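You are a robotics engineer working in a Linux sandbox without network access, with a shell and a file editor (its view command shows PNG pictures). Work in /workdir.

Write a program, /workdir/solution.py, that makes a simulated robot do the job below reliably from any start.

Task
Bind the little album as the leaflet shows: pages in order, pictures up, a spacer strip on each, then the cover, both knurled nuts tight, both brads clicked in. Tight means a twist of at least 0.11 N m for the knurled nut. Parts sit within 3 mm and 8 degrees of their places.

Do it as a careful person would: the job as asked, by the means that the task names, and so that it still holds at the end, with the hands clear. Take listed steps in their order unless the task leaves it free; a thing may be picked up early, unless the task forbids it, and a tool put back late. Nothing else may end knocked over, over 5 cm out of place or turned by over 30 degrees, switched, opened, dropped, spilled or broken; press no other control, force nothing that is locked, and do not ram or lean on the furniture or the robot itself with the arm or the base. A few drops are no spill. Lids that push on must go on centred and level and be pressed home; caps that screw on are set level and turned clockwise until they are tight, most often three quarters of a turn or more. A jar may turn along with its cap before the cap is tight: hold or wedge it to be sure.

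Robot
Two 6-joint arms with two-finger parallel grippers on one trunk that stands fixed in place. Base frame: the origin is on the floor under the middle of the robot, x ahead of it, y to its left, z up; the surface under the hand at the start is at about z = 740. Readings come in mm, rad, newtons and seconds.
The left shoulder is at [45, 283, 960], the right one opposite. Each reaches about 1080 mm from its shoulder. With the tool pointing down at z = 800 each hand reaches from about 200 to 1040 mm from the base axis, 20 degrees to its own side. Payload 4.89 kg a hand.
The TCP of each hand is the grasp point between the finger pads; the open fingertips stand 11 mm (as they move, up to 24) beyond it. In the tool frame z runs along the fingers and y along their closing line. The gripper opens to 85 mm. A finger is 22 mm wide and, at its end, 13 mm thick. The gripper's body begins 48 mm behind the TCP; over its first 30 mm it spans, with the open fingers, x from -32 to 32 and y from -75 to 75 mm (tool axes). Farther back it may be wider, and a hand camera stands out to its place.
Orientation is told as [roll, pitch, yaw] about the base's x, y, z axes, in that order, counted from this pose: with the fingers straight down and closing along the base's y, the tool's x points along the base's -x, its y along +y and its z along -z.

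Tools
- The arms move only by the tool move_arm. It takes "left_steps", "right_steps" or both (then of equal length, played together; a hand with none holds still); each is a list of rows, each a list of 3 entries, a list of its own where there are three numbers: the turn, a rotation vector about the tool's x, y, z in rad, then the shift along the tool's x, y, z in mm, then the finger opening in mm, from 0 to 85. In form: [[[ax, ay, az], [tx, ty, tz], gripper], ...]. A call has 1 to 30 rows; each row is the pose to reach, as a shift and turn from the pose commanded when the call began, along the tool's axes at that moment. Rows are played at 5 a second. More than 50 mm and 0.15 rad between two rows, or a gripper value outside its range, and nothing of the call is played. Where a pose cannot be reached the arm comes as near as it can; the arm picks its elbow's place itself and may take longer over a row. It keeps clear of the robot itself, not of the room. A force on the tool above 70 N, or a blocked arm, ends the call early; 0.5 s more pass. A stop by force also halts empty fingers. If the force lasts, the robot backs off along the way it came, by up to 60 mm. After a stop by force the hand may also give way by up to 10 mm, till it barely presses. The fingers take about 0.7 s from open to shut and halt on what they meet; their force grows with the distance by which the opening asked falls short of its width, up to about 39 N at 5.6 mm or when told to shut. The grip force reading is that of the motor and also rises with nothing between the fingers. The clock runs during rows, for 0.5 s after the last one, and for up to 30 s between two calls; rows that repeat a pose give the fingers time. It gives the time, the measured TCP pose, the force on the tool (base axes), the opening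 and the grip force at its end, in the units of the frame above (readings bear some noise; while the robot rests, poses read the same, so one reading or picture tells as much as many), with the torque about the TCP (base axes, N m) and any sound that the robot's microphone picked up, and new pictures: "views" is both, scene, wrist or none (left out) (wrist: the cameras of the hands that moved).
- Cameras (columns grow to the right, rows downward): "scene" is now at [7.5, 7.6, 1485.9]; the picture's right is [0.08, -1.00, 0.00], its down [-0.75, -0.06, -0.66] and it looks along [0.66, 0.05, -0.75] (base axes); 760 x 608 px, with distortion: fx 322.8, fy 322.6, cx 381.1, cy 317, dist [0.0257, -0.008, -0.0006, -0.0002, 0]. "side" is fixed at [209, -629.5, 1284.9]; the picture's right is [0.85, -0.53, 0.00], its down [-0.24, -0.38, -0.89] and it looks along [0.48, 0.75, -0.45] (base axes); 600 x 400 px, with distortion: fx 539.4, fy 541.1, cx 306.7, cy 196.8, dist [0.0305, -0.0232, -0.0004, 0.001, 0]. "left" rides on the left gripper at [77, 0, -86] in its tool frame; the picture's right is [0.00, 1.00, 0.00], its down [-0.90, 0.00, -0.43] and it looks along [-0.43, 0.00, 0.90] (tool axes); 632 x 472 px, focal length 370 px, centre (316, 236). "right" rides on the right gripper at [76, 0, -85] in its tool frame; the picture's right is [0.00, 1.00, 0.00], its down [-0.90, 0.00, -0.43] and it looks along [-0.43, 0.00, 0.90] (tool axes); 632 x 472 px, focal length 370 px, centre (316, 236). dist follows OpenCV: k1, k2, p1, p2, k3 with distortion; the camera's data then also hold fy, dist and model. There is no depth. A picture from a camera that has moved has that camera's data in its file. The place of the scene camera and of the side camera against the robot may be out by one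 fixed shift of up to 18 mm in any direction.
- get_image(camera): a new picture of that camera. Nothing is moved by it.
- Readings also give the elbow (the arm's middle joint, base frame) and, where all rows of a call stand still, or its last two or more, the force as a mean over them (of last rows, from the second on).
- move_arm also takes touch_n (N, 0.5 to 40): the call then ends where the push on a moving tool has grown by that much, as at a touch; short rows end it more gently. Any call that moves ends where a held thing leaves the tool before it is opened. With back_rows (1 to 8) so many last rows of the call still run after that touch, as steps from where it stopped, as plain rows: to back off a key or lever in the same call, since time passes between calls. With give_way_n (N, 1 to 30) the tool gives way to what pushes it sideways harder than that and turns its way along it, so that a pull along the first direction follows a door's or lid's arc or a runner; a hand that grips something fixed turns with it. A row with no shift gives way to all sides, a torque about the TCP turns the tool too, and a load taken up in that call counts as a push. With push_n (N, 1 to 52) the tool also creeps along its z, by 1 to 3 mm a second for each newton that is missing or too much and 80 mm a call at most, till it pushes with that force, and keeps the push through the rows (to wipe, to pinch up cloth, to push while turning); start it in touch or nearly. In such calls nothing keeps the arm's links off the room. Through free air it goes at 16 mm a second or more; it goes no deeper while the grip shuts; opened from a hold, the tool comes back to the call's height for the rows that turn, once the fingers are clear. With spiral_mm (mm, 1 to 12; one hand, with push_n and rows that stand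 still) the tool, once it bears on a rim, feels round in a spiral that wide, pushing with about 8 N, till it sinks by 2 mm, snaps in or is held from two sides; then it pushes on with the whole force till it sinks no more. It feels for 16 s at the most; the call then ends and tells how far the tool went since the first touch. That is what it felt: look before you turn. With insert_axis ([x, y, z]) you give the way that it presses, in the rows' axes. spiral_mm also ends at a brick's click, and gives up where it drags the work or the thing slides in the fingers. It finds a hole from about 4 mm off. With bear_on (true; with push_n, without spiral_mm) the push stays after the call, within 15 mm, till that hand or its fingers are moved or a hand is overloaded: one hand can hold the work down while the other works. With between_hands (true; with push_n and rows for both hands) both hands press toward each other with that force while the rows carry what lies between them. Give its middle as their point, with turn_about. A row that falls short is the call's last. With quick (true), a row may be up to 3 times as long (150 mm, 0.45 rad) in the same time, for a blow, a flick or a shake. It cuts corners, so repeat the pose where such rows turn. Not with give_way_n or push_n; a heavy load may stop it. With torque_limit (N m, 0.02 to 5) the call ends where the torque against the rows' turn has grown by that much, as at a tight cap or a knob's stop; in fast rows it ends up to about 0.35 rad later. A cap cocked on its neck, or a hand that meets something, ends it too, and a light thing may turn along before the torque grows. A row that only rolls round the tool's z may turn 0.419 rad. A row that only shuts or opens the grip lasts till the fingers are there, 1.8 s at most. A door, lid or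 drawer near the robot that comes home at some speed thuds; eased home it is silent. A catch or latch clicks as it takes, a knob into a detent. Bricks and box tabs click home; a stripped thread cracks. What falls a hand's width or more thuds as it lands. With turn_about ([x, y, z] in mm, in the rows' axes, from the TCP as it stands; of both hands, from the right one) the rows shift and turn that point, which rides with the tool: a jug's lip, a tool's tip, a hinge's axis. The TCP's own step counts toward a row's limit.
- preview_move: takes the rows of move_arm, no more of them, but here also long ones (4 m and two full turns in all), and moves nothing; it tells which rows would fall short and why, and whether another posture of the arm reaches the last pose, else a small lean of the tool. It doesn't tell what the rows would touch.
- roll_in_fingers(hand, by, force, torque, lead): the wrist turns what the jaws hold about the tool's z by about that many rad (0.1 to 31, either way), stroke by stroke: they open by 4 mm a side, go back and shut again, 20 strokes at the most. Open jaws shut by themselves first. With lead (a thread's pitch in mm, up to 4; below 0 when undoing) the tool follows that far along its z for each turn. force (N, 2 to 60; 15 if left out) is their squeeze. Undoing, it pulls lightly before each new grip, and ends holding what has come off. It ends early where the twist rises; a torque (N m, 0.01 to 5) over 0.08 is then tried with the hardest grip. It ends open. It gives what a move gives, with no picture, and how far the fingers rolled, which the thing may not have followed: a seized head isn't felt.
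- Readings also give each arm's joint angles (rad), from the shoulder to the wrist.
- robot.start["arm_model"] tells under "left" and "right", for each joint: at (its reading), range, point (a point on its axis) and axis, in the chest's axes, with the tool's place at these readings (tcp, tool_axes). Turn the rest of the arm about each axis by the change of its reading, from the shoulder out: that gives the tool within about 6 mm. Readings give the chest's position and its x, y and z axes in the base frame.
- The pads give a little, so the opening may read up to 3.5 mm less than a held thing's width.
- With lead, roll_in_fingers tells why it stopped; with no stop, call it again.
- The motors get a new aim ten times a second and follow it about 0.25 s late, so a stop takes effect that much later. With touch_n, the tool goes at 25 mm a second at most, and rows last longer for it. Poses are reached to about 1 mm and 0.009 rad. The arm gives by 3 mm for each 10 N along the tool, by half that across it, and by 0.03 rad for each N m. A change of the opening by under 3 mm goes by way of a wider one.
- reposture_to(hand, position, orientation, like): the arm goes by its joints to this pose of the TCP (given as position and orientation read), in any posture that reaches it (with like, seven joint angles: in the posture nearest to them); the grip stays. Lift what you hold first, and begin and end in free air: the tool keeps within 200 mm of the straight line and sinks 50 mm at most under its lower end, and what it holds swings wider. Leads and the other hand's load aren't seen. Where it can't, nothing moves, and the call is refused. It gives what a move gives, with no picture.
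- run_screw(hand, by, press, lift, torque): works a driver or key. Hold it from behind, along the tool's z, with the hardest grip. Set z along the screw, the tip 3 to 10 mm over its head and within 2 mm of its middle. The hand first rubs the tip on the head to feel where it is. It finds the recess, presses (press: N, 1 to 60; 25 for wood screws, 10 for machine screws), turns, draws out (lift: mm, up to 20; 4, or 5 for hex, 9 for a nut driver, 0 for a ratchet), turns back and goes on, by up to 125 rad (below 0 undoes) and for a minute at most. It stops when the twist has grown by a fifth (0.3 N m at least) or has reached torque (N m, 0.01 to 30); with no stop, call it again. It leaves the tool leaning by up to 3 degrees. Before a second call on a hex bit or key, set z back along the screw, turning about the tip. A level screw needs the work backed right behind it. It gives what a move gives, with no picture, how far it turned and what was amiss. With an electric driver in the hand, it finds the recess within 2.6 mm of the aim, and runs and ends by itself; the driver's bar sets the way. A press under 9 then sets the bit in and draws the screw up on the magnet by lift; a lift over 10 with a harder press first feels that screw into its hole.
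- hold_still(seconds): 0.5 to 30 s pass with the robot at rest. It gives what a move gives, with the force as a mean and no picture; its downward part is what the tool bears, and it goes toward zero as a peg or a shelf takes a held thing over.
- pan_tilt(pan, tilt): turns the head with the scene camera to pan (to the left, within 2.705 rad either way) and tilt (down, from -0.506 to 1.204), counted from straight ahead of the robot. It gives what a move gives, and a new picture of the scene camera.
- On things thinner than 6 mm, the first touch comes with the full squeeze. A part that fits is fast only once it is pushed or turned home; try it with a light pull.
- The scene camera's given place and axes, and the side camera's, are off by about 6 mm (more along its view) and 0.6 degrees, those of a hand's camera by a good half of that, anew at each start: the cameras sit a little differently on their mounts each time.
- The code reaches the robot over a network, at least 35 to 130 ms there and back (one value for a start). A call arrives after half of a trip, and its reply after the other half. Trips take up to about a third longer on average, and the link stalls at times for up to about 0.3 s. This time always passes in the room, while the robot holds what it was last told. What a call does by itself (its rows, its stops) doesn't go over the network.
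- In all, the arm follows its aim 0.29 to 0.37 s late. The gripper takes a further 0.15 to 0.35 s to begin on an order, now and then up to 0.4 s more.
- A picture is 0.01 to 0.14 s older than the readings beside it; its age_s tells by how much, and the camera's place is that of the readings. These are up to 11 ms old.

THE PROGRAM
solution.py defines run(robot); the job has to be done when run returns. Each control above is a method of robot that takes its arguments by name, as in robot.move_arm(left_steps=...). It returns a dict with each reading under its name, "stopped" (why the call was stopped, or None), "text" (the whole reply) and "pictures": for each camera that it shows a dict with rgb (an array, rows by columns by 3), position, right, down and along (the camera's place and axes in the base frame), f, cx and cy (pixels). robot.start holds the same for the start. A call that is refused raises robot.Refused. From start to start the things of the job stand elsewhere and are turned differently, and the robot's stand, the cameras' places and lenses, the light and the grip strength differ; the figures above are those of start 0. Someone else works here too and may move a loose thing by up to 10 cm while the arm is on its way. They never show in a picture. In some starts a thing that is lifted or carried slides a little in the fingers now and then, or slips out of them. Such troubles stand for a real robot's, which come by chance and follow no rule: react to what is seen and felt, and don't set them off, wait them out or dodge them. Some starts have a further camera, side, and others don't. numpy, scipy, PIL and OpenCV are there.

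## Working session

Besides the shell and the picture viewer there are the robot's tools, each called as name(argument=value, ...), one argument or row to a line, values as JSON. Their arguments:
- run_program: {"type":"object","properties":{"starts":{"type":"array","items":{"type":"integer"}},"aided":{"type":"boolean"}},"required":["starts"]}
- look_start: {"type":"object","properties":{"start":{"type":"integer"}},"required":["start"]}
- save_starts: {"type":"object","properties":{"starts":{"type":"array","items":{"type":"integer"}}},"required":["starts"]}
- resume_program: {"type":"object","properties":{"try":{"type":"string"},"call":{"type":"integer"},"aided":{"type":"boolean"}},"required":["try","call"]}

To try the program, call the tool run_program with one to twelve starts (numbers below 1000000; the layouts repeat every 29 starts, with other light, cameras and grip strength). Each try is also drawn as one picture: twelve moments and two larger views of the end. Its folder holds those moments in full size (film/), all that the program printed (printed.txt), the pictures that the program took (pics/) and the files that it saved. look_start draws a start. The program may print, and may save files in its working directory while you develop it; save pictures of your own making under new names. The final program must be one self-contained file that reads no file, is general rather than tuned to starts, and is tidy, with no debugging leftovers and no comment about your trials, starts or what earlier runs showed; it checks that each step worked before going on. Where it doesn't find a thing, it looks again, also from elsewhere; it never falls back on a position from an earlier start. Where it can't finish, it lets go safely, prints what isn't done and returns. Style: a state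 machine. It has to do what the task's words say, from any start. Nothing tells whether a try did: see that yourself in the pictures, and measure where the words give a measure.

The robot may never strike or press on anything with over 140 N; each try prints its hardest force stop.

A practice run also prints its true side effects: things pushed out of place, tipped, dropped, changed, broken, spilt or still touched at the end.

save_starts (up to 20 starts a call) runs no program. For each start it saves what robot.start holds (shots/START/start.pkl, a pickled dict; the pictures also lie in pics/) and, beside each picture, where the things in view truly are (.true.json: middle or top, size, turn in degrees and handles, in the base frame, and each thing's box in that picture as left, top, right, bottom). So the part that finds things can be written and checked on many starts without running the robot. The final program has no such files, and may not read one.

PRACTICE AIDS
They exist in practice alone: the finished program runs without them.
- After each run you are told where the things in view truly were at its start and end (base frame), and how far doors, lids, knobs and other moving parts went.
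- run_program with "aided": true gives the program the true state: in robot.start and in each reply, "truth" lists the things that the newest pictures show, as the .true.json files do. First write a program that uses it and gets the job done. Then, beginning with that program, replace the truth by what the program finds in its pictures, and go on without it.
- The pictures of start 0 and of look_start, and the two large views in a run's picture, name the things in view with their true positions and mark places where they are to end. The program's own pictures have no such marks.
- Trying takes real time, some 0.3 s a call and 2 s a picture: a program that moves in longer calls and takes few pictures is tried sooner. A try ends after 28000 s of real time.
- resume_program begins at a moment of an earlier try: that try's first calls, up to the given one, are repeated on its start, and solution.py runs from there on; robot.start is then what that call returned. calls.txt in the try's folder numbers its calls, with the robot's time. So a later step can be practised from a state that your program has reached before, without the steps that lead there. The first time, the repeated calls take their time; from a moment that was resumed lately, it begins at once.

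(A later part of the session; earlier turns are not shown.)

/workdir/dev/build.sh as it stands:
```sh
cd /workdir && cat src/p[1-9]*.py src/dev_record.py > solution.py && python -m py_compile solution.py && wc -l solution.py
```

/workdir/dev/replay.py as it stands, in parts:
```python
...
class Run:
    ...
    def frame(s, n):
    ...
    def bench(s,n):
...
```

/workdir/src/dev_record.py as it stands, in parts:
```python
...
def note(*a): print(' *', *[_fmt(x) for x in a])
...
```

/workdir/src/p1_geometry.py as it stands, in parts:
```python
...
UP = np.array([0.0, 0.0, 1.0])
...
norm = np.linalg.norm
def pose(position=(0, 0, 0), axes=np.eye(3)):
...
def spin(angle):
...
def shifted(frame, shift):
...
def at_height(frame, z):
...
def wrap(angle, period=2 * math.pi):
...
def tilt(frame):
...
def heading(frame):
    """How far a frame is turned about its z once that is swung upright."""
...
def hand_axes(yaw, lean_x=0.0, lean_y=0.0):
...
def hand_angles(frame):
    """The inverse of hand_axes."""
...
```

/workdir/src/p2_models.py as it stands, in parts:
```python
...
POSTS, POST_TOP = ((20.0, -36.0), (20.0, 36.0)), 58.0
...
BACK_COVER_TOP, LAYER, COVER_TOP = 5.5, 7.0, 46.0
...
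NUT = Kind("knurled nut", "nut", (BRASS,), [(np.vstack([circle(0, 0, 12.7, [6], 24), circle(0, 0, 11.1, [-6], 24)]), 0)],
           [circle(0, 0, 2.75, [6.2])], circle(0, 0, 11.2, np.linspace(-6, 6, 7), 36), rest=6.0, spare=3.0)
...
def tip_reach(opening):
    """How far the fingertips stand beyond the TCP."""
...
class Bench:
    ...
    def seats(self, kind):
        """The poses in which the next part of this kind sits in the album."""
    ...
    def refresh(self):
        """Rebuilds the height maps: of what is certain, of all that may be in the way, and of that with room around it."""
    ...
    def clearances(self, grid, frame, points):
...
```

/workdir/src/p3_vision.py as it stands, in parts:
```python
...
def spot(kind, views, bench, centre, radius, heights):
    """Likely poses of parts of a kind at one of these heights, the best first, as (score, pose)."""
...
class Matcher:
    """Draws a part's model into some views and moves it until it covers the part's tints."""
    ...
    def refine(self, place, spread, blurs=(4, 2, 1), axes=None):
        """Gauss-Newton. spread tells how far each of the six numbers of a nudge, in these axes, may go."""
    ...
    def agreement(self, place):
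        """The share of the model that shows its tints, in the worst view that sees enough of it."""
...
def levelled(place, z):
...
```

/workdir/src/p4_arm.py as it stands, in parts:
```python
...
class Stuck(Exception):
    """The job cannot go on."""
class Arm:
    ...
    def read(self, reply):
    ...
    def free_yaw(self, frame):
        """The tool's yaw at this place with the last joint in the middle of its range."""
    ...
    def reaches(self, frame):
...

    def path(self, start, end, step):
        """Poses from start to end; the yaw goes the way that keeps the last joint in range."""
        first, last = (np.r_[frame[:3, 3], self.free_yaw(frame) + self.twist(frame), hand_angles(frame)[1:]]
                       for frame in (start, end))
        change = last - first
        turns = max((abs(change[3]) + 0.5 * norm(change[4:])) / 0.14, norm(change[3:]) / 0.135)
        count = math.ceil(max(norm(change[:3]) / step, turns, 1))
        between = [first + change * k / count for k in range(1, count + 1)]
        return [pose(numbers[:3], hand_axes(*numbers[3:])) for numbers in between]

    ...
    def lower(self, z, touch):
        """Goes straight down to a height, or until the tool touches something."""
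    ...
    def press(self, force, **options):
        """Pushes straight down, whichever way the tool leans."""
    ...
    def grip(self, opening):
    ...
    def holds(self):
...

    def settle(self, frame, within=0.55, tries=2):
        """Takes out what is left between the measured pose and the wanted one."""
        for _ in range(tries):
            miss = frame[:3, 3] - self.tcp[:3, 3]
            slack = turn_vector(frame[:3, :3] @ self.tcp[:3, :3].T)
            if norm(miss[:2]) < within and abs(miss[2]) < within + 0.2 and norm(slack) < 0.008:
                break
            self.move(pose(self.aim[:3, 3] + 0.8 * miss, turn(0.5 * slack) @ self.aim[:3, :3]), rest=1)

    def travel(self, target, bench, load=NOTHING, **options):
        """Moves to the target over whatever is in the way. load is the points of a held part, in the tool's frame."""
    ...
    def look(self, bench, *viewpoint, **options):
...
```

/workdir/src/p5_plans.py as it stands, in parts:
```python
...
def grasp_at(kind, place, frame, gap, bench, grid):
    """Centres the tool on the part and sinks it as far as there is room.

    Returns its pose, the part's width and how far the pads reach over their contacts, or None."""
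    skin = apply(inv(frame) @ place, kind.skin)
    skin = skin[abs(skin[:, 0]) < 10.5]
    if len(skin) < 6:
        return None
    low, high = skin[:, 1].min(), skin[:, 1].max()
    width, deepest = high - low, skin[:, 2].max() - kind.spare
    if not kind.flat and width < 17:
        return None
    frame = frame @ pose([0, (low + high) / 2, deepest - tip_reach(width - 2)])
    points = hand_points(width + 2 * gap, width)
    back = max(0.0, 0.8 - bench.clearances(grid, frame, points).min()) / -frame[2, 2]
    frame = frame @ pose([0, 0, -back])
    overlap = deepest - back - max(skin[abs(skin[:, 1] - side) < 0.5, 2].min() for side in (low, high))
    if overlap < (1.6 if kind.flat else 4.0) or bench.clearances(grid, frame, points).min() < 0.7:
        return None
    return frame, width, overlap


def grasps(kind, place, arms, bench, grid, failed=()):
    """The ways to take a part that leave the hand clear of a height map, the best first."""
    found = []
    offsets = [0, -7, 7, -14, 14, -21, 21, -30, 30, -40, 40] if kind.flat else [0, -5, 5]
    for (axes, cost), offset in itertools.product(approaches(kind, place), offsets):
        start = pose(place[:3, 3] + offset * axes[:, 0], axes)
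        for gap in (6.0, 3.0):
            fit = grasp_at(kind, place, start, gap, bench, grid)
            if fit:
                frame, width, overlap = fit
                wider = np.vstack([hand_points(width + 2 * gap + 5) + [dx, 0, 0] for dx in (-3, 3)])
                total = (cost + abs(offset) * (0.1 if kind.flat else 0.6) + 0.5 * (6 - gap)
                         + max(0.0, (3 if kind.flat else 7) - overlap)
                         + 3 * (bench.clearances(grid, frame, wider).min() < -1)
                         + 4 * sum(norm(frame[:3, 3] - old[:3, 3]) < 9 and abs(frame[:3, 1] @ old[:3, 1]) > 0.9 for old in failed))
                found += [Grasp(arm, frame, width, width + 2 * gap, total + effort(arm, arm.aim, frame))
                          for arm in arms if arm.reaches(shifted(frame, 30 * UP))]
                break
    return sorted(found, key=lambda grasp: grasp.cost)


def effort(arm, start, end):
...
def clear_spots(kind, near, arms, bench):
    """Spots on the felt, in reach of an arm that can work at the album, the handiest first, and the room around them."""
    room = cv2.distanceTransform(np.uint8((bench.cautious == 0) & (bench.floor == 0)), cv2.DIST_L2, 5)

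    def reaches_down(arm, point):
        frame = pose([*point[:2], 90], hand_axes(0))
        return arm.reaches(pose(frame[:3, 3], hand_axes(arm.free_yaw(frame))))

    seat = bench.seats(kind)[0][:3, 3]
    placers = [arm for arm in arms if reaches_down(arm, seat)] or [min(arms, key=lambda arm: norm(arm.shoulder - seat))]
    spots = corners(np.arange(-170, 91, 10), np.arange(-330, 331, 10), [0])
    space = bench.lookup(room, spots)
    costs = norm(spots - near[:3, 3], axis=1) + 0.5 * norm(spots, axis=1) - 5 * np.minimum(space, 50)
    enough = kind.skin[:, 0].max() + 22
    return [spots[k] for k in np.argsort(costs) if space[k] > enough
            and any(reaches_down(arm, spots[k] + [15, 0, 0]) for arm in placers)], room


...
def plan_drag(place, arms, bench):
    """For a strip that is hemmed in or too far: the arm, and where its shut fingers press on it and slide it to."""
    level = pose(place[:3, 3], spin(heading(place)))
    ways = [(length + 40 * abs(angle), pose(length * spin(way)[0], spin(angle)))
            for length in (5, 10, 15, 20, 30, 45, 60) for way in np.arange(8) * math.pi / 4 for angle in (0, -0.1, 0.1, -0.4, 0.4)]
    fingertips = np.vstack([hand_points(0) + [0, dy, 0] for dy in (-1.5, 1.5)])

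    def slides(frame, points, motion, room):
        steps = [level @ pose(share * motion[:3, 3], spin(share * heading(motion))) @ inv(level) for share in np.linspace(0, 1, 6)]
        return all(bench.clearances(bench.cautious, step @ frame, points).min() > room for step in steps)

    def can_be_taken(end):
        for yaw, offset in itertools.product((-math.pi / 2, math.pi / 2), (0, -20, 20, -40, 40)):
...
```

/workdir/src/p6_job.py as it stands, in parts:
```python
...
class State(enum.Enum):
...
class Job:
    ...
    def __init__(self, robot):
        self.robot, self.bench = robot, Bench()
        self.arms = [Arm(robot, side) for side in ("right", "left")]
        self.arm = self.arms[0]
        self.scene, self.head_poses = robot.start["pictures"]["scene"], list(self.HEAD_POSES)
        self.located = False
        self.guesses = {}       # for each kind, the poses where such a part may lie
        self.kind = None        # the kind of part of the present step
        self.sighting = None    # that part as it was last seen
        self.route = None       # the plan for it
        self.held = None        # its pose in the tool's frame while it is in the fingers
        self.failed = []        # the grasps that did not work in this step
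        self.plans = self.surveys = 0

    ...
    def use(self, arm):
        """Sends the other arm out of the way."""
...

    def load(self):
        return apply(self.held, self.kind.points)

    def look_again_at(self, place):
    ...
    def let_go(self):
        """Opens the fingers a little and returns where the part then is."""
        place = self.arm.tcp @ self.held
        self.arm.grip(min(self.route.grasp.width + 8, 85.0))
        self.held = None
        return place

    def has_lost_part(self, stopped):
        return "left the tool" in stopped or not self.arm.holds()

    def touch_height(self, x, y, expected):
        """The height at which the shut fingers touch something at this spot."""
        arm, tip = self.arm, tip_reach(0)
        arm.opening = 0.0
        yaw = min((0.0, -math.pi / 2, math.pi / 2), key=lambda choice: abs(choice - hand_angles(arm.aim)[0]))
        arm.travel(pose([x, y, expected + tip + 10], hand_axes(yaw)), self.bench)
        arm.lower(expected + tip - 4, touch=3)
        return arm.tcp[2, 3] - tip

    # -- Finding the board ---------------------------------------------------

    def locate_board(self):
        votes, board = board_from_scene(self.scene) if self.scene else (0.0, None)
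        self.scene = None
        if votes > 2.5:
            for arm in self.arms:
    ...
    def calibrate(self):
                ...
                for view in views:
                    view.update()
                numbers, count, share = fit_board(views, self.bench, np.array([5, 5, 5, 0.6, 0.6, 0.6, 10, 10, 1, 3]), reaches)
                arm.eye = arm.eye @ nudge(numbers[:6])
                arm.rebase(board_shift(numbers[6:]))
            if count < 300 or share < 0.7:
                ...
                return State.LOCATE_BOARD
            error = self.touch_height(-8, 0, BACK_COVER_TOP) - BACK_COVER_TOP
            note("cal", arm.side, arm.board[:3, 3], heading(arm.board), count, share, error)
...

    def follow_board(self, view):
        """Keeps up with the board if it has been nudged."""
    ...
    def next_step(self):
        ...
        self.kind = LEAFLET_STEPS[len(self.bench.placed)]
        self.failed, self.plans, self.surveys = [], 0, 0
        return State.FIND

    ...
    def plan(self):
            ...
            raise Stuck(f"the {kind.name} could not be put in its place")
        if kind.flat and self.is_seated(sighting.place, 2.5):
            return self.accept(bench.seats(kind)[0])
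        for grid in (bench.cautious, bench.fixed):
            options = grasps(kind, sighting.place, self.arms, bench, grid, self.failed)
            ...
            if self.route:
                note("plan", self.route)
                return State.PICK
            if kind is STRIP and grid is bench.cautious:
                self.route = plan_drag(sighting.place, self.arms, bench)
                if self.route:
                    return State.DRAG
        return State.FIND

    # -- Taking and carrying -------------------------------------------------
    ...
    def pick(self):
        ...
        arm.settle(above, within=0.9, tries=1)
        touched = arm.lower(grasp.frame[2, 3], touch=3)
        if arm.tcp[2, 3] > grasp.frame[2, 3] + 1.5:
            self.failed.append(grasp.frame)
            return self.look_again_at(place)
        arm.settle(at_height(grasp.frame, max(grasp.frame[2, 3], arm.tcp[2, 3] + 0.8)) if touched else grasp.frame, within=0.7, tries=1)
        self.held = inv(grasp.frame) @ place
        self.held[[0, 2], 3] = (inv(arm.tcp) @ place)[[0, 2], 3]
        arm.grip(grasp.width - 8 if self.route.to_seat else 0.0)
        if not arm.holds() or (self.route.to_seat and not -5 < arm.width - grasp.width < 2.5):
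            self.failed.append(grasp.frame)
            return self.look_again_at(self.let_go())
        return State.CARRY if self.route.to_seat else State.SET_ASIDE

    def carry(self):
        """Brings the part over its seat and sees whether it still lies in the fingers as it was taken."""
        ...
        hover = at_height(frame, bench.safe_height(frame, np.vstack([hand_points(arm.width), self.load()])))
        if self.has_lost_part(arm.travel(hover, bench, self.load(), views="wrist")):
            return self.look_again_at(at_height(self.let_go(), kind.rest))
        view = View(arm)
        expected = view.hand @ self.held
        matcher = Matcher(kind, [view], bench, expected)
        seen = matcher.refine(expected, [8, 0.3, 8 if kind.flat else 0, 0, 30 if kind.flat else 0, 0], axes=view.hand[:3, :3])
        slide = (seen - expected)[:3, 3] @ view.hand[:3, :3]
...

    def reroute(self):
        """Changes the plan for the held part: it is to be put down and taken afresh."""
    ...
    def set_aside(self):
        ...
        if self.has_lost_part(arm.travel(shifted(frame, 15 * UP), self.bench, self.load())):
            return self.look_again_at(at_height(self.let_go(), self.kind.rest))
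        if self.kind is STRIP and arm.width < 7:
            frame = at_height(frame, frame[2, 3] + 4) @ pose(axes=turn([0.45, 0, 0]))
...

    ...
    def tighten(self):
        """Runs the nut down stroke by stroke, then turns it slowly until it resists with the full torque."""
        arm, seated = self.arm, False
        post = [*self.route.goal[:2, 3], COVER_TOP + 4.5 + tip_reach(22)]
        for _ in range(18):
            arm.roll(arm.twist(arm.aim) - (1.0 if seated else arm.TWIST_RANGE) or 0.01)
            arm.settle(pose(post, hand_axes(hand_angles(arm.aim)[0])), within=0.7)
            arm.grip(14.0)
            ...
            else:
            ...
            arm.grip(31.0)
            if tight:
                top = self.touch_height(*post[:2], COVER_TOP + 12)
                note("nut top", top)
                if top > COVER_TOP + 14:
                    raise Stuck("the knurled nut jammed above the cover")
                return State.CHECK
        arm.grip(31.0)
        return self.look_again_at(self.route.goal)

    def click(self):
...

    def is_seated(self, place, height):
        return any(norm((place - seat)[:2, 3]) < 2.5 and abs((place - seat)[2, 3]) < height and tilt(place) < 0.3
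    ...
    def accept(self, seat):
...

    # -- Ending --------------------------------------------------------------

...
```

View /workdir/tmp/m.png

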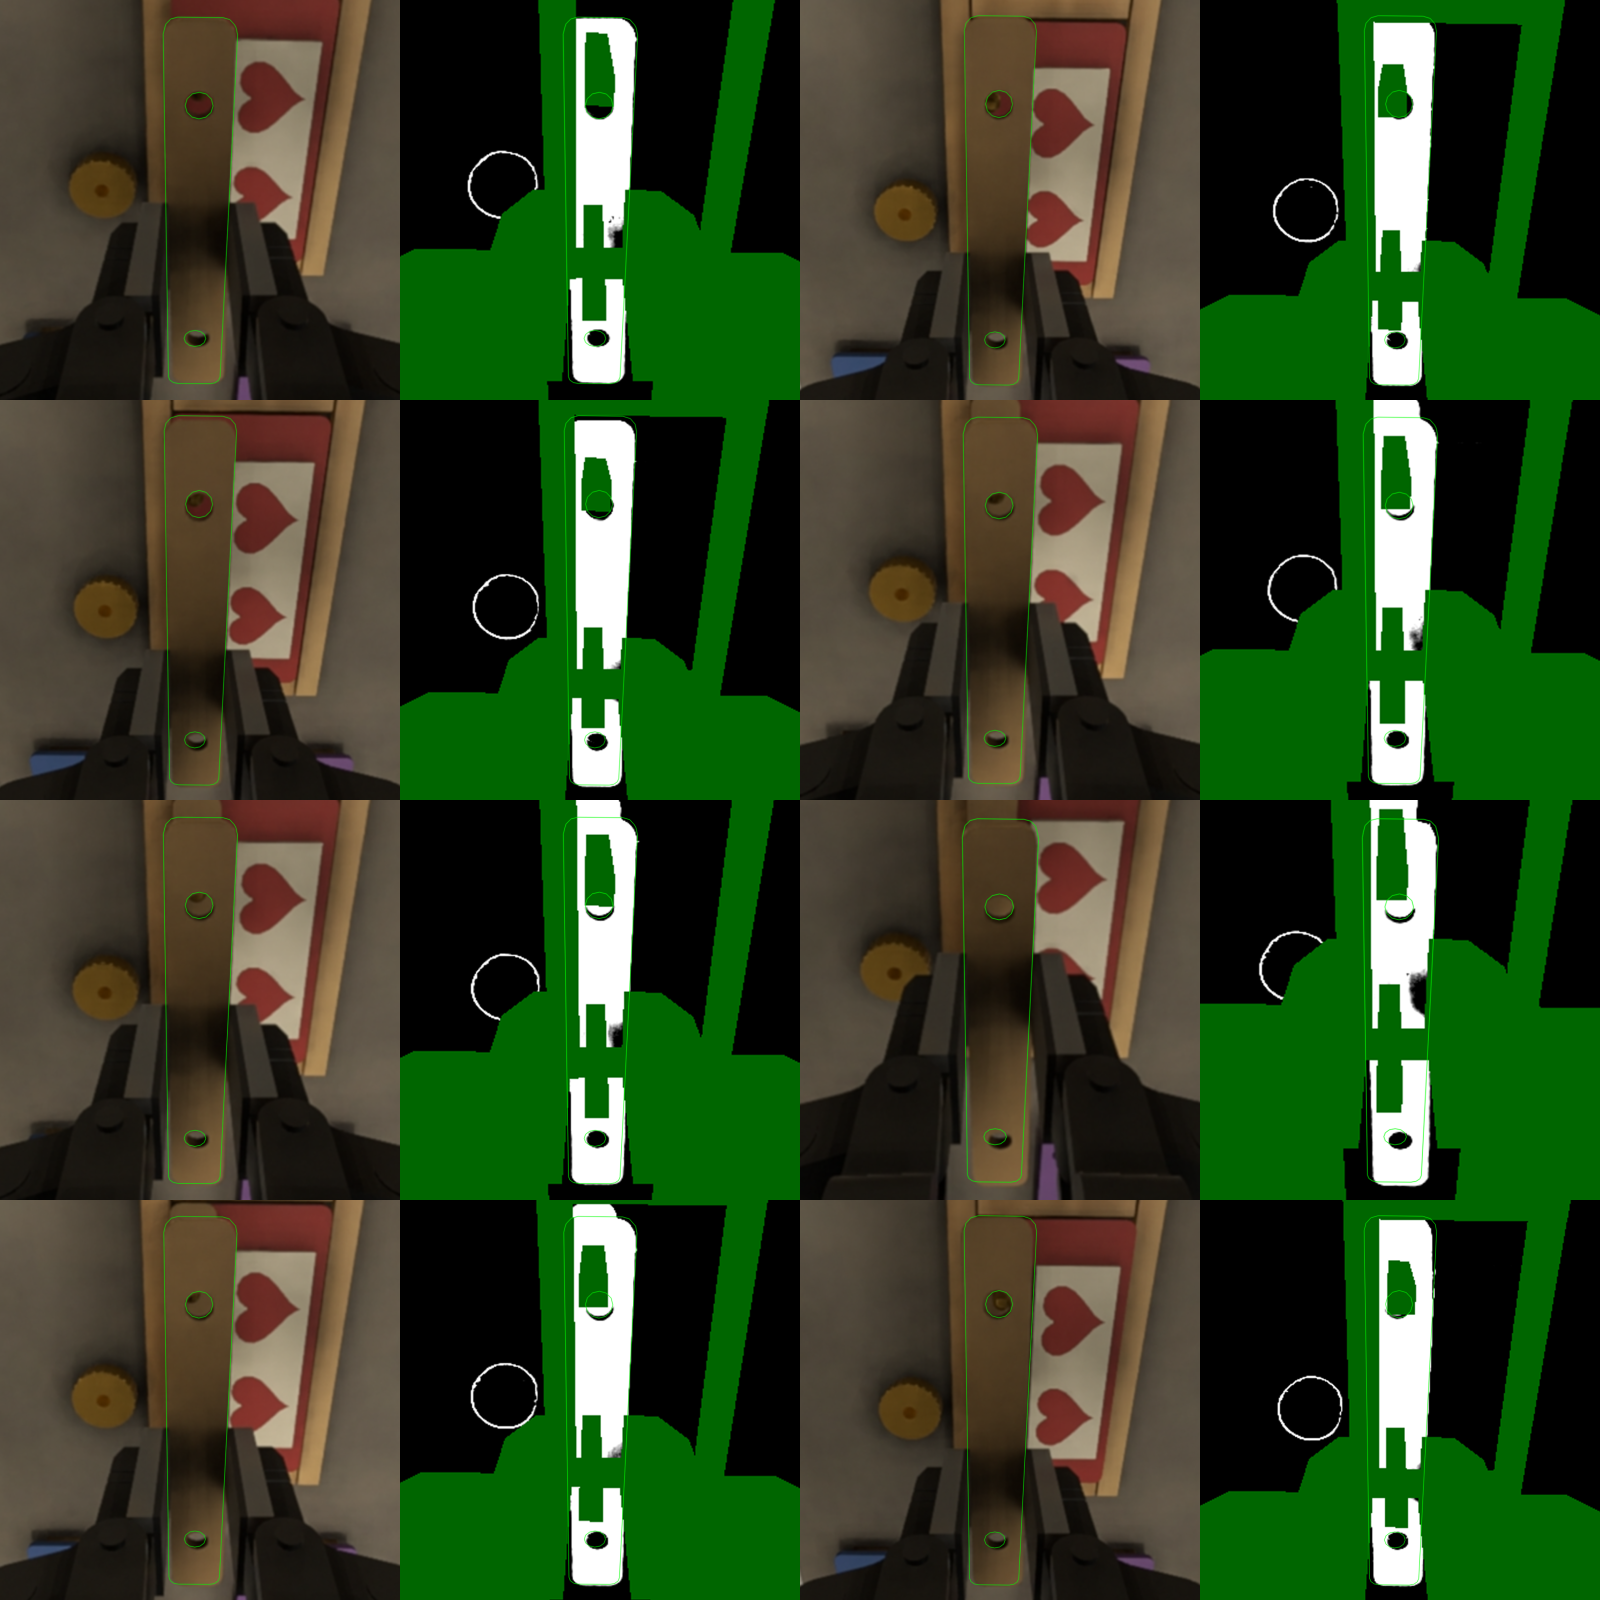

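```bash
cd /workdir && grep "cal " runs/016_start66/log.txt; sed -n '9,10p;19,21p' runs/016_start66/log.txt | cut -c1-300; python - <<'EOF'
p='src/p6_job.py'; s=open(p).read()
def rep(a,b,cnt=1):
    global s
    assert s.count(a)>=1,(a,s.count(a))
    s=s.replace(a,b)
rep('''        self.failed = []        # the grasps that did not work in this step
''','''        self.left_at = None     # where it was when it last left the fingers
        self.seat = None        # its place in the album
        self.blocked = False    # whether the album was felt to be higher than it should be
        self.failed = []        # the grasps that did not work in this step
''')
rep('''        """Opens the fingers a little and returns where the part then is."""
        place = self.arm.tcp @ self.held
        self.arm.grip(min(self.route.grasp.width + 8, 85.0))
        self.held = None
        return place

    def has_lost_part(self, stopped):
        return "left the tool" in stopped or not self.arm.holds()

    def touch_height(self, x, y, expected):
        """The height at which the shut fingers touch something at this spot."""
        arm, tip = self.arm, tip_reach(0)
        arm.opening = 0.0
        yaw = min((0.0, -math.pi / 2, math.pi / 2), key=lambda choice: abs(choice - hand_angles(arm.aim)[0]))
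        arm.travel(pose([x, y, expected + tip + 10], hand_axes(yaw)), self.bench)
        arm.lower(expected + tip - 4, touch=3)
        return arm.tcp[2, 3] - tip
''','''        """Opens the fingers a little and returns where the part then is."""
        self.left_at, self.held = self.arm.tcp @ self.held, None
        self.arm.grip(min(self.route.grasp.width + 8, 85.0))
        return self.left_at

    def has_lost_part(self, stopped):
        return "left the tool" in stopped or not self.arm.holds()

    def after_drop(self):
        """A part that fell over the album may have come down on the posts."""
        self.left_at = levelled(self.let_go(), self.kind.rest)
        return State.CHECK if self.kind.flat and norm(self.left_at[:2, 3]) < 120 else self.look_again_at(self.left_at)

    def touch_height(self, x, y, highest, lowest):
        """The height at which the shut fingers touch something at this spot."""
        tip = tip_reach(0)
        starts = [(arm, pose([x, y, highest + tip + 6], hand_axes(yaw))) for arm in self.arms for yaw in (-math.pi / 2, math.pi / 2)]
        arm, start = min(starts, key=lambda pair: 20 * (not pair[0].reaches(pair[1])) + 20 * (pair[0] is not self.arm)
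                         + effort(pair[0], pair[0].aim, pair[1]))
        self.use(arm).opening = 0.0
        arm.travel(start, self.bench)
        arm.lower(lowest + tip, touch=3)
        return arm.tcp[2, 3] - tip
''')
rep('''self.touch_height(-8, 0, BACK_COVER_TOP) - BACK_COVER_TOP''','''self.touch_height(-8, 0, BACK_COVER_TOP + 4, BACK_COVER_TOP - 4) - BACK_COVER_TOP''')
rep('''        self.failed, self.plans, self.surveys = [], 0, 0
''','''        self.seat = self.bench.seats(self.kind)[0]
        self.failed, self.plans, self.surveys = [], 0, 0
''')
rep('''        if kind.flat and self.is_seated(sighting.place, 2.5):
            return self.accept(bench.seats(kind)[0])
''','''        seat = self.seat_under(sighting.place)
        if seat is not None and not self.blocked:
            self.seat, self.left_at = seat, sighting.place
            return State.TIGHTEN if kind is NUT else State.CHECK
        if self.blocked and norm((sighting.place - self.seat)[:2, 3]) > 60:
            return State.CHECK
''')
rep('''                note("plan", self.route)
                return State.PICK
''','''                note("plan", self.route)
                self.seat, self.blocked = self.route.goal if self.route.to_seat else self.seat, False
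                return State.PICK
''')
rep('''                    return State.DRAG
        return State.FIND
''','''                    return State.DRAG
        return State.CHECK if self.blocked else State.FIND
''')
rep('''        touched = arm.lower(grasp.frame[2, 3], touch=3)
        if arm.tcp[2, 3] > grasp.frame[2, 3] + 1.5:
            self.failed.append(grasp.frame)
            return self.look_again_at(place)
        arm.settle(at_height(grasp.frame, max(grasp.frame[2, 3], arm.tcp[2, 3] + 0.8)) if touched else grasp.frame, within=0.7, tries=1)
''','''        touched = arm.lower(grasp.frame[2, 3] - 0.3, touch=3)
        if arm.tcp[2, 3] > grasp.frame[2, 3] + 1.5:
            self.failed.append(grasp.frame)
            return self.look_again_at(place)
        arm.settle(at_height(grasp.frame, arm.tcp[2, 3] + 0.4) if touched else grasp.frame, within=0.8, upright=0.45, tries=3)
''')
rep('''not -5 < arm.width - grasp.width < 2.5''','''abs(arm.width - grasp.width) > (1.5 if kind.flat else 3)''')
rep('''        if self.has_lost_part(arm.travel(hover, bench, self.load(), views="wrist")):
            return self.look_again_at(at_height(self.let_go(), kind.rest))
''','''        if self.has_lost_part(arm.travel(hover, bench, self.load(), views="wrist")):
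            return self.after_drop()
''')
rep('''[8, 0.3, 8 if kind.flat else 0, 0, 30 if kind.flat else 0, 0]''','''[8, 0.3, 0, 0, 30 * kind.flat, 0]''')
rep('''            return self.look_again_at(at_height(self.let_go(), self.kind.rest))
''','''            return self.after_drop()
''')
rep('''            self.let_go()
            return self.look_again_at(self.route.goal)
        return self.reroute()
''','''            return self.look_again_at(self.let_go())
        return self.reroute()
''')
rep('''        arm, seated = self.arm, False
        post = [*self.route.goal[:2, 3], COVER_TOP + 4.5 + tip_reach(22)]
''','''        post, seated = pose([*self.seat[:2, 3], COVER_TOP + 4.5 + tip_reach(22)], hand_axes(0)), False
        arm = self.use(min(self.arms, key=lambda arm: 2 * (not arm.reaches(post)) + (arm is not self.arm)))
        if norm((arm.tcp - post)[:3, 3]) > 10:
            arm.opening = 31.0
            arm.travel(shifted(post, 20 * UP), self.bench)
            arm.lower(post[2, 3], touch=3)
''')
rep('''arm.settle(pose(post, hand_axes(''','''arm.settle(pose(post[:3, 3], hand_axes(''')
rep('''            if tight:
                top = self.touch_height(*post[:2], COVER_TOP + 12)
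                note("nut top", top)
                if top > COVER_TOP + 14:
                    raise Stuck("the knurled nut jammed above the cover")
                return State.CHECK
        arm.grip(31.0)
        return self.look_again_at(self.route.goal)
''','''            if tight:
                return State.CHECK
        arm.grip(31.0)
        return self.look_again_at(self.seat)
''')
a=s.index("    def is_seated("); b=s.index("    # -- Ending")
s=s[:a]+'''    def seat_under(self, place):
        """The seat that a part in this pose lies on or over, if any."""
        for seat in self.bench.seats(self.kind):
            aligned = not self.kind.flat or abs(wrap(heading(place) - heading(seat))) < 0.08
            if aligned and norm((place - seat)[:2, 3]) < 3.5 and place[2, 3] > seat[2, 3] - 4 and tilt(place) < 0.5:
                return seat
        return None

    def check(self):
        """Feels how high the part lies, presses it home if it hangs, and sees that it is where it belongs."""
        kind, seat = self.kind, self.seat
        top = seat[2, 3] + (kind.rest if kind.flat else 6.0)
        excess = self.touch_height(*((23, 0) if kind.flat else seat[:2, 3]), POST_TOP + 8, top - 3) - top
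        arm = self.arm
        if excess > 1.2 and kind is not NUT:
            arm.press(8 if kind.flat else 15)
            excess = arm.tcp[2, 3] - tip_reach(0) - top
        self.blocked = excess > 1.5 and kind is not NUT
        view = arm.look(self.bench, seat[:3, 3], 200, hand_angles(arm.aim)[0])
        self.follow_board(view)
        matcher = Matcher(kind, [view], self.bench, seat)
        place = matcher.refine(seat, [5, 5, 0, 0, 0, 10 * kind.flat])
        note("check", kind.name, excess, (place - seat)[:2, 3], wrap(heading(place) - heading(seat)), matcher.agreement(place))
        if abs(excess) > 1.5 or matcher.agreement(place) < 0.65 or self.seat_under(place) is None:
            return self.look_again_at(self.left_at)
        self.bench.placed.append((kind, seat))
        self.bench.refresh()
        return State.NEXT_STEP

'''+s[b:]
open(p,'w').write(s)

p='src/p4_arm.py'; s=open(p).read()
rep('''    def settle(self, frame, within=0.55, tries=2):''','''    def settle(self, frame, within=0.55, upright=0.9, tries=2):''')
rep('''abs(miss[2]) < within + 0.2''','''abs(miss[2]) < upright''')
open(p,'w').write(s)

p='src/p5_plans.py'; s=open(p).read()
rep('''    back = max(0.0, 0.8 - bench.clearances(grid, frame, points).min()) / -frame[2, 2]''','''    back = max(0.0, 0.2 - bench.clearances(grid, frame, points).min()) / -frame[2, 2]''')
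rep('''(1.6 if kind.flat else 4.0) or bench.clearances(grid, frame, points).min() < 0.7''','''(2.7 if kind.flat else 4.0) or bench.clearances(grid, frame, points).min() < 0.1''')
rep('''max(0.0, (3 if kind.flat else 7) - overlap)''','''(4 * max(0.0, 3.7 - overlap) if kind.flat else max(0.0, 7 - overlap))''')
rep('''    ways = [(length + 40 * abs(angle), pose(length * spin(way)[0], spin(angle)))
            for length in (5, 10, 15, 20, 30, 45, 60) for''','''    ways = [(abs(length - 30) * (1 if length > 30 else 4) + 60 * abs(angle), pose(length * spin(way)[0], spin(angle)))
            for length in (5, 10, 20, 30, 45, 60) for''')
open(p,'w').write(s)
EOF
cat tmp/t9.py
```

```text
 * cal right [833.04 105.36 748.55] -0.017 1172 0.929 1.146
 * cal left [832.94 105.26 749.67] -0.015 1268 0.972 -0.167
   #7 t23 r n8 g0  [828.0, 100.1, 831.8] [0.037, -0.019, -0.014] w 0.0 33.9 F [0.5, -0.2, 0.4] Tz -0.03 
   #8 t28 r n20 g0 {'touch_n': 3} [827.7, 99.5, 779.1] [0.037, -0.017, -0.014] w 0.0 34.0 F [0.6, 0.4, 0.9] Tz 0.01 ['stopped in row 20 (right hand): the force on the tool changed by as much as was asked; the commanded pose now ']
   #16 t53 l n8 g0  [825.5, 105.9, 789.8] [-0.002, 0.001, -0.018] w 0.0 36.2 F [0.4, 0.8, 0.1] Tz 0.02 
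   #17 t54 l n5 g0 {'touch_n': 3} [825.6, 106.1, 778.9] [-0.002, 0.001, -0.018] w 0.0 36.0 F [-0.3, 0.8, 0.8] Tz -0.03 ['stopped in row 5 (left hand): the force on the tool changed by as much as was asked; the commanded pose now li']
 * cal left [832.94 105.26 749.67] -0.015 1268 0.972 -0.167
# planner on the true layouts
exec(open('/workdir/dev/off.py').read())
import json
KIND={k.name:k for k in LEAFLET_STEPS}
for s in [int(a) for a in sys.argv[1:]] or range(29):
    st=pickle.load(open(f'shots/{s}/start.pkl','rb')); T={}
    for f in glob.glob(f'shots/{s}/pics/*.true.json'):
        for t in json.load(open(f))['things']:
            if t['name'] in KIND: T[t['name'],tuple(t['centre'])]=t
    B=np.array([t for t in T.values() if t['name']=='purple page'][0]['centre'])+[32,-152,-12.]
    arms=[Arm(types.SimpleNamespace(start=st),x) for x in('right','left')]
    for a in arms: a.rebase(pose(B))
    bench=Bench(); parts=[]
    for t in T.values():
        k=KIND[t['name']]; P=pose(np.array(t['centre'])-B,spin(math.radians(t['yaw']+90)))
        if t['tilt']<2: P[2,3]=bench.support(k,P)+k.rest
        parts.append([k,P,t['tilt']])
    out=[]; t0=time.time()
    for k in LEAFLET_STEPS:
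        p=min([p for p in parts if p[0] is k],key=lambda p:norm(p[1][:2,3])); parts=[q for q in parts if q is not p]
        m=np.zeros(bench.SHAPE,np.uint8)
        for q in parts: cv2.fillConvexPoly(m,cv2.convexHull(np.round(apply(q[1],q[0].points)[:,1::-1]-bench.ORIGIN[::-1]).astype(np.int32)),1)
        bench.loose=cv2.dilate(m,np.ones((3,3)))>0; bench.refresh(); P=p[1]; txt=''
        if p[2]>=2: txt='~'; P[2,3]=bench.support(k,P)+k.rest
        if True:
          for it in range(4):
            for a in arms: a.aim=pose([-200,a.sign*440,220],hand_axes(0))
            a=arms[int(P[1,3]>70)]; a.aim=a.viewpoint(P[:3,3],210,0)
            S=Sighting(P,p[2]<2 or it>0,1); R=None
            for grid in(bench.cautious,bench.fixed):
                o=grasps(k,P,arms,bench,grid); R=plan_to_seat(k,S,o,bench,grid) or plan_aside(k,S,o,arms,bench)
                if R: break
                if k is STRIP and grid is bench.cautious:
                    R=plan_drag(P,arms,bench)
                    if R: break
                txt+='!'
            if R is None: txt+='NONE%s'%P[:2,3]; break
            if isinstance(R,tuple): P2=R[2]@inv(R[1])@P; txt+='drag%s>'%np.round(P2[:2,3]-P[:2,3]); P=P2; continue
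            g=R.grasp; h=inv(g.frame)@P
            txt+=g.arm.side[0].upper()+('o%.0f'%h[0,3] if abs(h[0,3])>1 and not lean_of(g.frame)>0.01 else '')+('l%.1f'%lean_of(g.frame) if lean_of(g.frame)>0.01 else '')+('n' if g.opening-g.width<8 else '')+('p' if k is BRAD and g.width>20 else '')
            if R.to_seat: break
            txt+='>%d,%d>'%tuple(R.goal[:2,3]); P=levelled(R.goal,k.rest)
        out.append(k.name[0 if k.flat else -3]+':'+txt)
        bench.placed.append((k,R.goal if isinstance(R,Plan) and R.to_seat else bench.seats(k)[0]))
    print(s,B[:2],' '.join(out),'%.0fs'%(time.time()-t0),flush=True)
```

```bash
cd /workdir && python - <<'EOF'
p='src/p6_job.py'; s=open(p).read()
def rep(a,b,cnt=1):
    global s
    assert s.count(a)>=1,(a,s.count(a))
    s=s.replace(a,b)
rep('''        tip = tip_reach(0)
        starts = [(arm, pose([x, y, highest + tip + 6], hand_axes(yaw))) for arm in self.arms for yaw in (-math.pi / 2, math.pi / 2)]
        arm, start = min(starts, key=lambda pair: 20 * (not pair[0].reaches(pair[1])) + 20 * (pair[0] is not self.arm)
                         + effort(pair[0], pair[0].aim, pair[1]))
        self.use(arm).opening = 0.0
        arm.travel(start, self.bench)
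''','''        arm, tip = self.arm, tip_reach(0)
        starts = [pose([x, y, highest + tip + 6], hand_axes(yaw)) for yaw in (-math.pi / 2, math.pi / 2)]
        arm.opening = 0.0
        arm.travel(min(starts, key=lambda start: 9 * (not arm.reaches(start)) + effort(arm, arm.aim, start)), self.bench)
''')
rep('''    def load(self):
''','''    def use_arm_for(self, x, y):
        """Keeps to the present arm if that can point straight down at this spot."""
        return self.use(min(self.arms, key=lambda arm: 2 * (not arm.reaches_down(x, y)) + (arm is not self.arm)))

    def load(self):
''')
rep('''self.touch_height(-8, 0,''','''self.touch_height(-14, 0,''')
rep('''        arm = self.use(min(self.arms, key=lambda arm: 2 * (not arm.reaches(post)) + (arm is not self.arm)))
''','''        arm = self.use_arm_for(*post[:2, 3])
''')
rep('''        excess = self.touch_height(*((23, 0) if kind.flat else seat[:2, 3]), POST_TOP + 8, top - 3) - top
        arm = self.arm
''','''        x, y = (23, 0) if kind.flat else seat[:2, 3]
        arm = self.use_arm_for(x, y)
        excess = self.touch_height(x, y, POST_TOP + 8, top - 3) - top
''')
open(p,'w').write(s)
p='src/p4_arm.py'; s=open(p).read()
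rep('''    def path(self, start, end, step):''','''    def reaches_down(self, x, y):
        frame = pose([x, y, 90], hand_axes(0))
        return self.reaches(pose(frame[:3, 3], hand_axes(self.free_yaw(frame))))

    def path(self, start, end, step):''')
open(p,'w').write(s)
p='src/p5_plans.py'; s=open(p).read()
rep('''
    def reaches_down(arm, point):
        frame = pose([*point[:2], 90], hand_axes(0))
        return arm.reaches(pose(frame[:3, 3], hand_axes(arm.free_yaw(frame))))

''','')
rep("if reaches_down(arm, seat)]","if arm.reaches_down(*seat[:2])]")
rep("any(reaches_down(arm, spots[k] + [15, 0, 0]) for","any(arm.reaches_down(spots[k, 0] + 15, spots[k, 1]) for")
open(p,'w').write(s)
EOF
sh dev/build.sh; (python tmp/t9.py $(seq 0 14) > tmp/o1.txt 2>&1 &  python tmp/t9.py $(seq 15 28) > tmp/o2.txt 2>&1; wait); cat tmp/o1.txt tmp/o2.txt
```

```text
1614 solution.py
0 [733. 105.] r:L s:Rl0.4>80,-30>R y:L s:R b:L s:R g:L s:~R>-20,-150>R p:L s:~R>30,-310>R f:L n:R n:R r:R r:R 11s
1 [833. -95.] r:Ll0.2 s:Ll0.5>-90,50>R y:R s:R b:Ll0.2 s:R g:Ll0.2 s:~R>50,-150>R p:R s:Ro14 f:Ll0.2 n:R n:R r:~!Rl0.2p>80,-150>R r:R 11s
2 [833.   5.] r:L s:R y:L s:~R>-60,-150>R b:L s:R g:L s:~R>60,-310>R p:L s:R f:L n:Rl0.2>60,-150>R n:R>-120,-150>L r:R r:R 9s
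3 [733.  55.] r:L s:Rl0.1 y:L s:R b:L s:Ro14 g:L s:R p:L s:~R>-10,-310>R f:L n:R n:R r:R r:~R 8s
4 [633. -95.] r:L s:~R>80,-50>R y:L s:drag[-7.  7.]>Ro-30n>-150,40>R b:L s:R g:L s:~R>-140,-280>R p:L s:~R>50,-310>R f:L n:R n:R r:R r:R 10s
5 [733.   5.] r:L s:R y:L s:~R>-60,-150>R b:L s:R g:L s:R p:L s:~R>-150,-300>R f:L n:R n:R r:R r:R 8s
6 [683.  55.] r:L s:R y:L s:Ro40n>50,-150>R b:L s:R g:L s:R p:L s:R f:L n:R n:R r:R r:Rl0.2 9s
7 [633.   5.] r:L s:R y:L s:R b:L s:R g:L s:R p:L s:R f:L n:R n:R r:R r:R 9s
8 [833. 105.] r:L s:~Rl0.4>-90,-50>L y:L s:Ro21>-60,-150>L b:L s:Rl0.1>-60,-150>L g:L s:~R>-60,-150>L p:L s:~R>-60,-150>L f:L n:Rl0.2>-90,-50>L n:R>-60,-150>L r:R r:Lo-5 15s
9 [733.   5.] r:L s:R y:L s:R b:L s:Ro21 g:L s:drag[30.  1.]>R p:L s:drag[  2. -30.]>R f:L n:R n:R r:R r:R 11s
10 [733.   5.] r:L s:R y:L s:Ro7 b:L s:R g:L s:R p:L s:~R>-10,-310>R f:L n:R n:R r:R r:R 10s
11 [683.   5.] r:L s:R y:L s:R b:L s:R g:L s:R p:L s:~R>-10,-310>R f:L n:R n:~Rl0.2>50,-310>R r:R r:R 12s
12 [683. -45.] r:Lo7 s:R y:L s:Ro-7 b:L s:drag[-28.  10.]>R g:L s:R p:L s:R f:L n:R n:R r:Ro-5 r:R 10s
13 [733. 105.] r:L s:Ro7 y:L s:Ro21 b:L s:R g:L s:R p:L s:~R>-10,-310>R f:L n:R n:R r:L r:R 9s
14 [683. -95.] r:L s:Ro14n y:Lo-7n s:R b:L s:~R>-60,-150>R g:L s:R p:L s:L f:L n:R n:R r:R r:R 8s
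15 [633. -95.] r:L s:R y:L s:~R>-120,-150>R b:L s:R g:L s:~R>0,-310>R p:L s:~R>-150,-300>R f:L n:R n:R r:R r:R 9s
16 [683.  55.] r:L s:R y:L s:R b:L s:R g:L s:R p:L s:~R>-10,-310>R f:L n:R n:~Rl0.2>70,-250>R r:R r:R 8s
17 [683. -95.] r:L s:Ro14 y:L s:~R>-90,-50>R b:L s:~R>-110,-150>R g:L s:R p:L s:R f:L n:R n:R r:R r:R 13s
18 [783. -95.] r:L s:R y:L s:~R>60,-150>R b:L s:~R>60,-250>R g:L s:~R>70,-260>R p:L s:R f:L n:R n:R r:R r:R 9s
19 [783. -45.] r:L s:~R>-140,-50>R y:L s:Ro-7 b:L s:R g:L s:R p:L s:Rn f:L n:R n:R r:R r:~R 10s
20 [733.   5.] r:L s:R y:L s:R b:L s:~R>-120,-150>R g:L s:R p:L s:R f:L n:R n:R r:R r:R 8s
21 [633. -45.] r:L s:R y:L s:R b:L s:R g:L s:R p:L s:R f:L n:R n:R r:~Rp r:R 9s
22 [833.  55.] r:L s:L y:L s:Rl0.1 b:L s:Rl0.1 g:L s:~R>-60,-150>L p:L s:~R>-60,-150>L f:L n:R>-50,-150>L n:R>-60,-150>L r:~Rl0.2 r:R 10s
23 [683.   5.] r:L s:Ro14 y:L s:R b:L s:R g:L s:R p:L s:Ro14 f:L n:R n:R r:R r:R 6s
24 [833. -95.] r:Ll0.2 s:Ll0.4>-90,0>R y:R s:~R>-120,-150>R b:Ll0.2 s:~R>50,-150>R g:Ll0.2 s:R p:R s:~R>-10,-310>R f:Ll0.2 n:R n:R r:R r:Rl0.2 9s
25 [733. 105.] r:L s:R y:L s:R b:L s:~R>-120,-150>R g:L s:R p:L s:R f:L n:R n:R r:R r:R 11s
26 [833. 105.] r:L s:L y:L s:Rl0.4>-90,-20>L b:L s:L g:L s:L p:L s:R>-10,-150>L f:L n:Rl0.4>-10,-150>L n:R>-120,-150>L r:Rl0.4>30,-150>R r:R>-10,-150>L 16s
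27 [833.  55.] r:L s:~R>-50,-150>L y:L s:~R>-120,-60>L b:L s:L g:L s:~R>-60,-150>L p:L s:~R>-60,-150>L f:L n:Rl0.4>-90,10>L n:R>-60,-150>L r:R r:~Rl0.4 11s
28 [733.  55.] r:L s:R y:L s:Ro30>-10,-250>R b:L s:R g:L s:R p:L s:~R>-10,-310>R f:L n:R n:R r:R r:Rl0.2 9s
```

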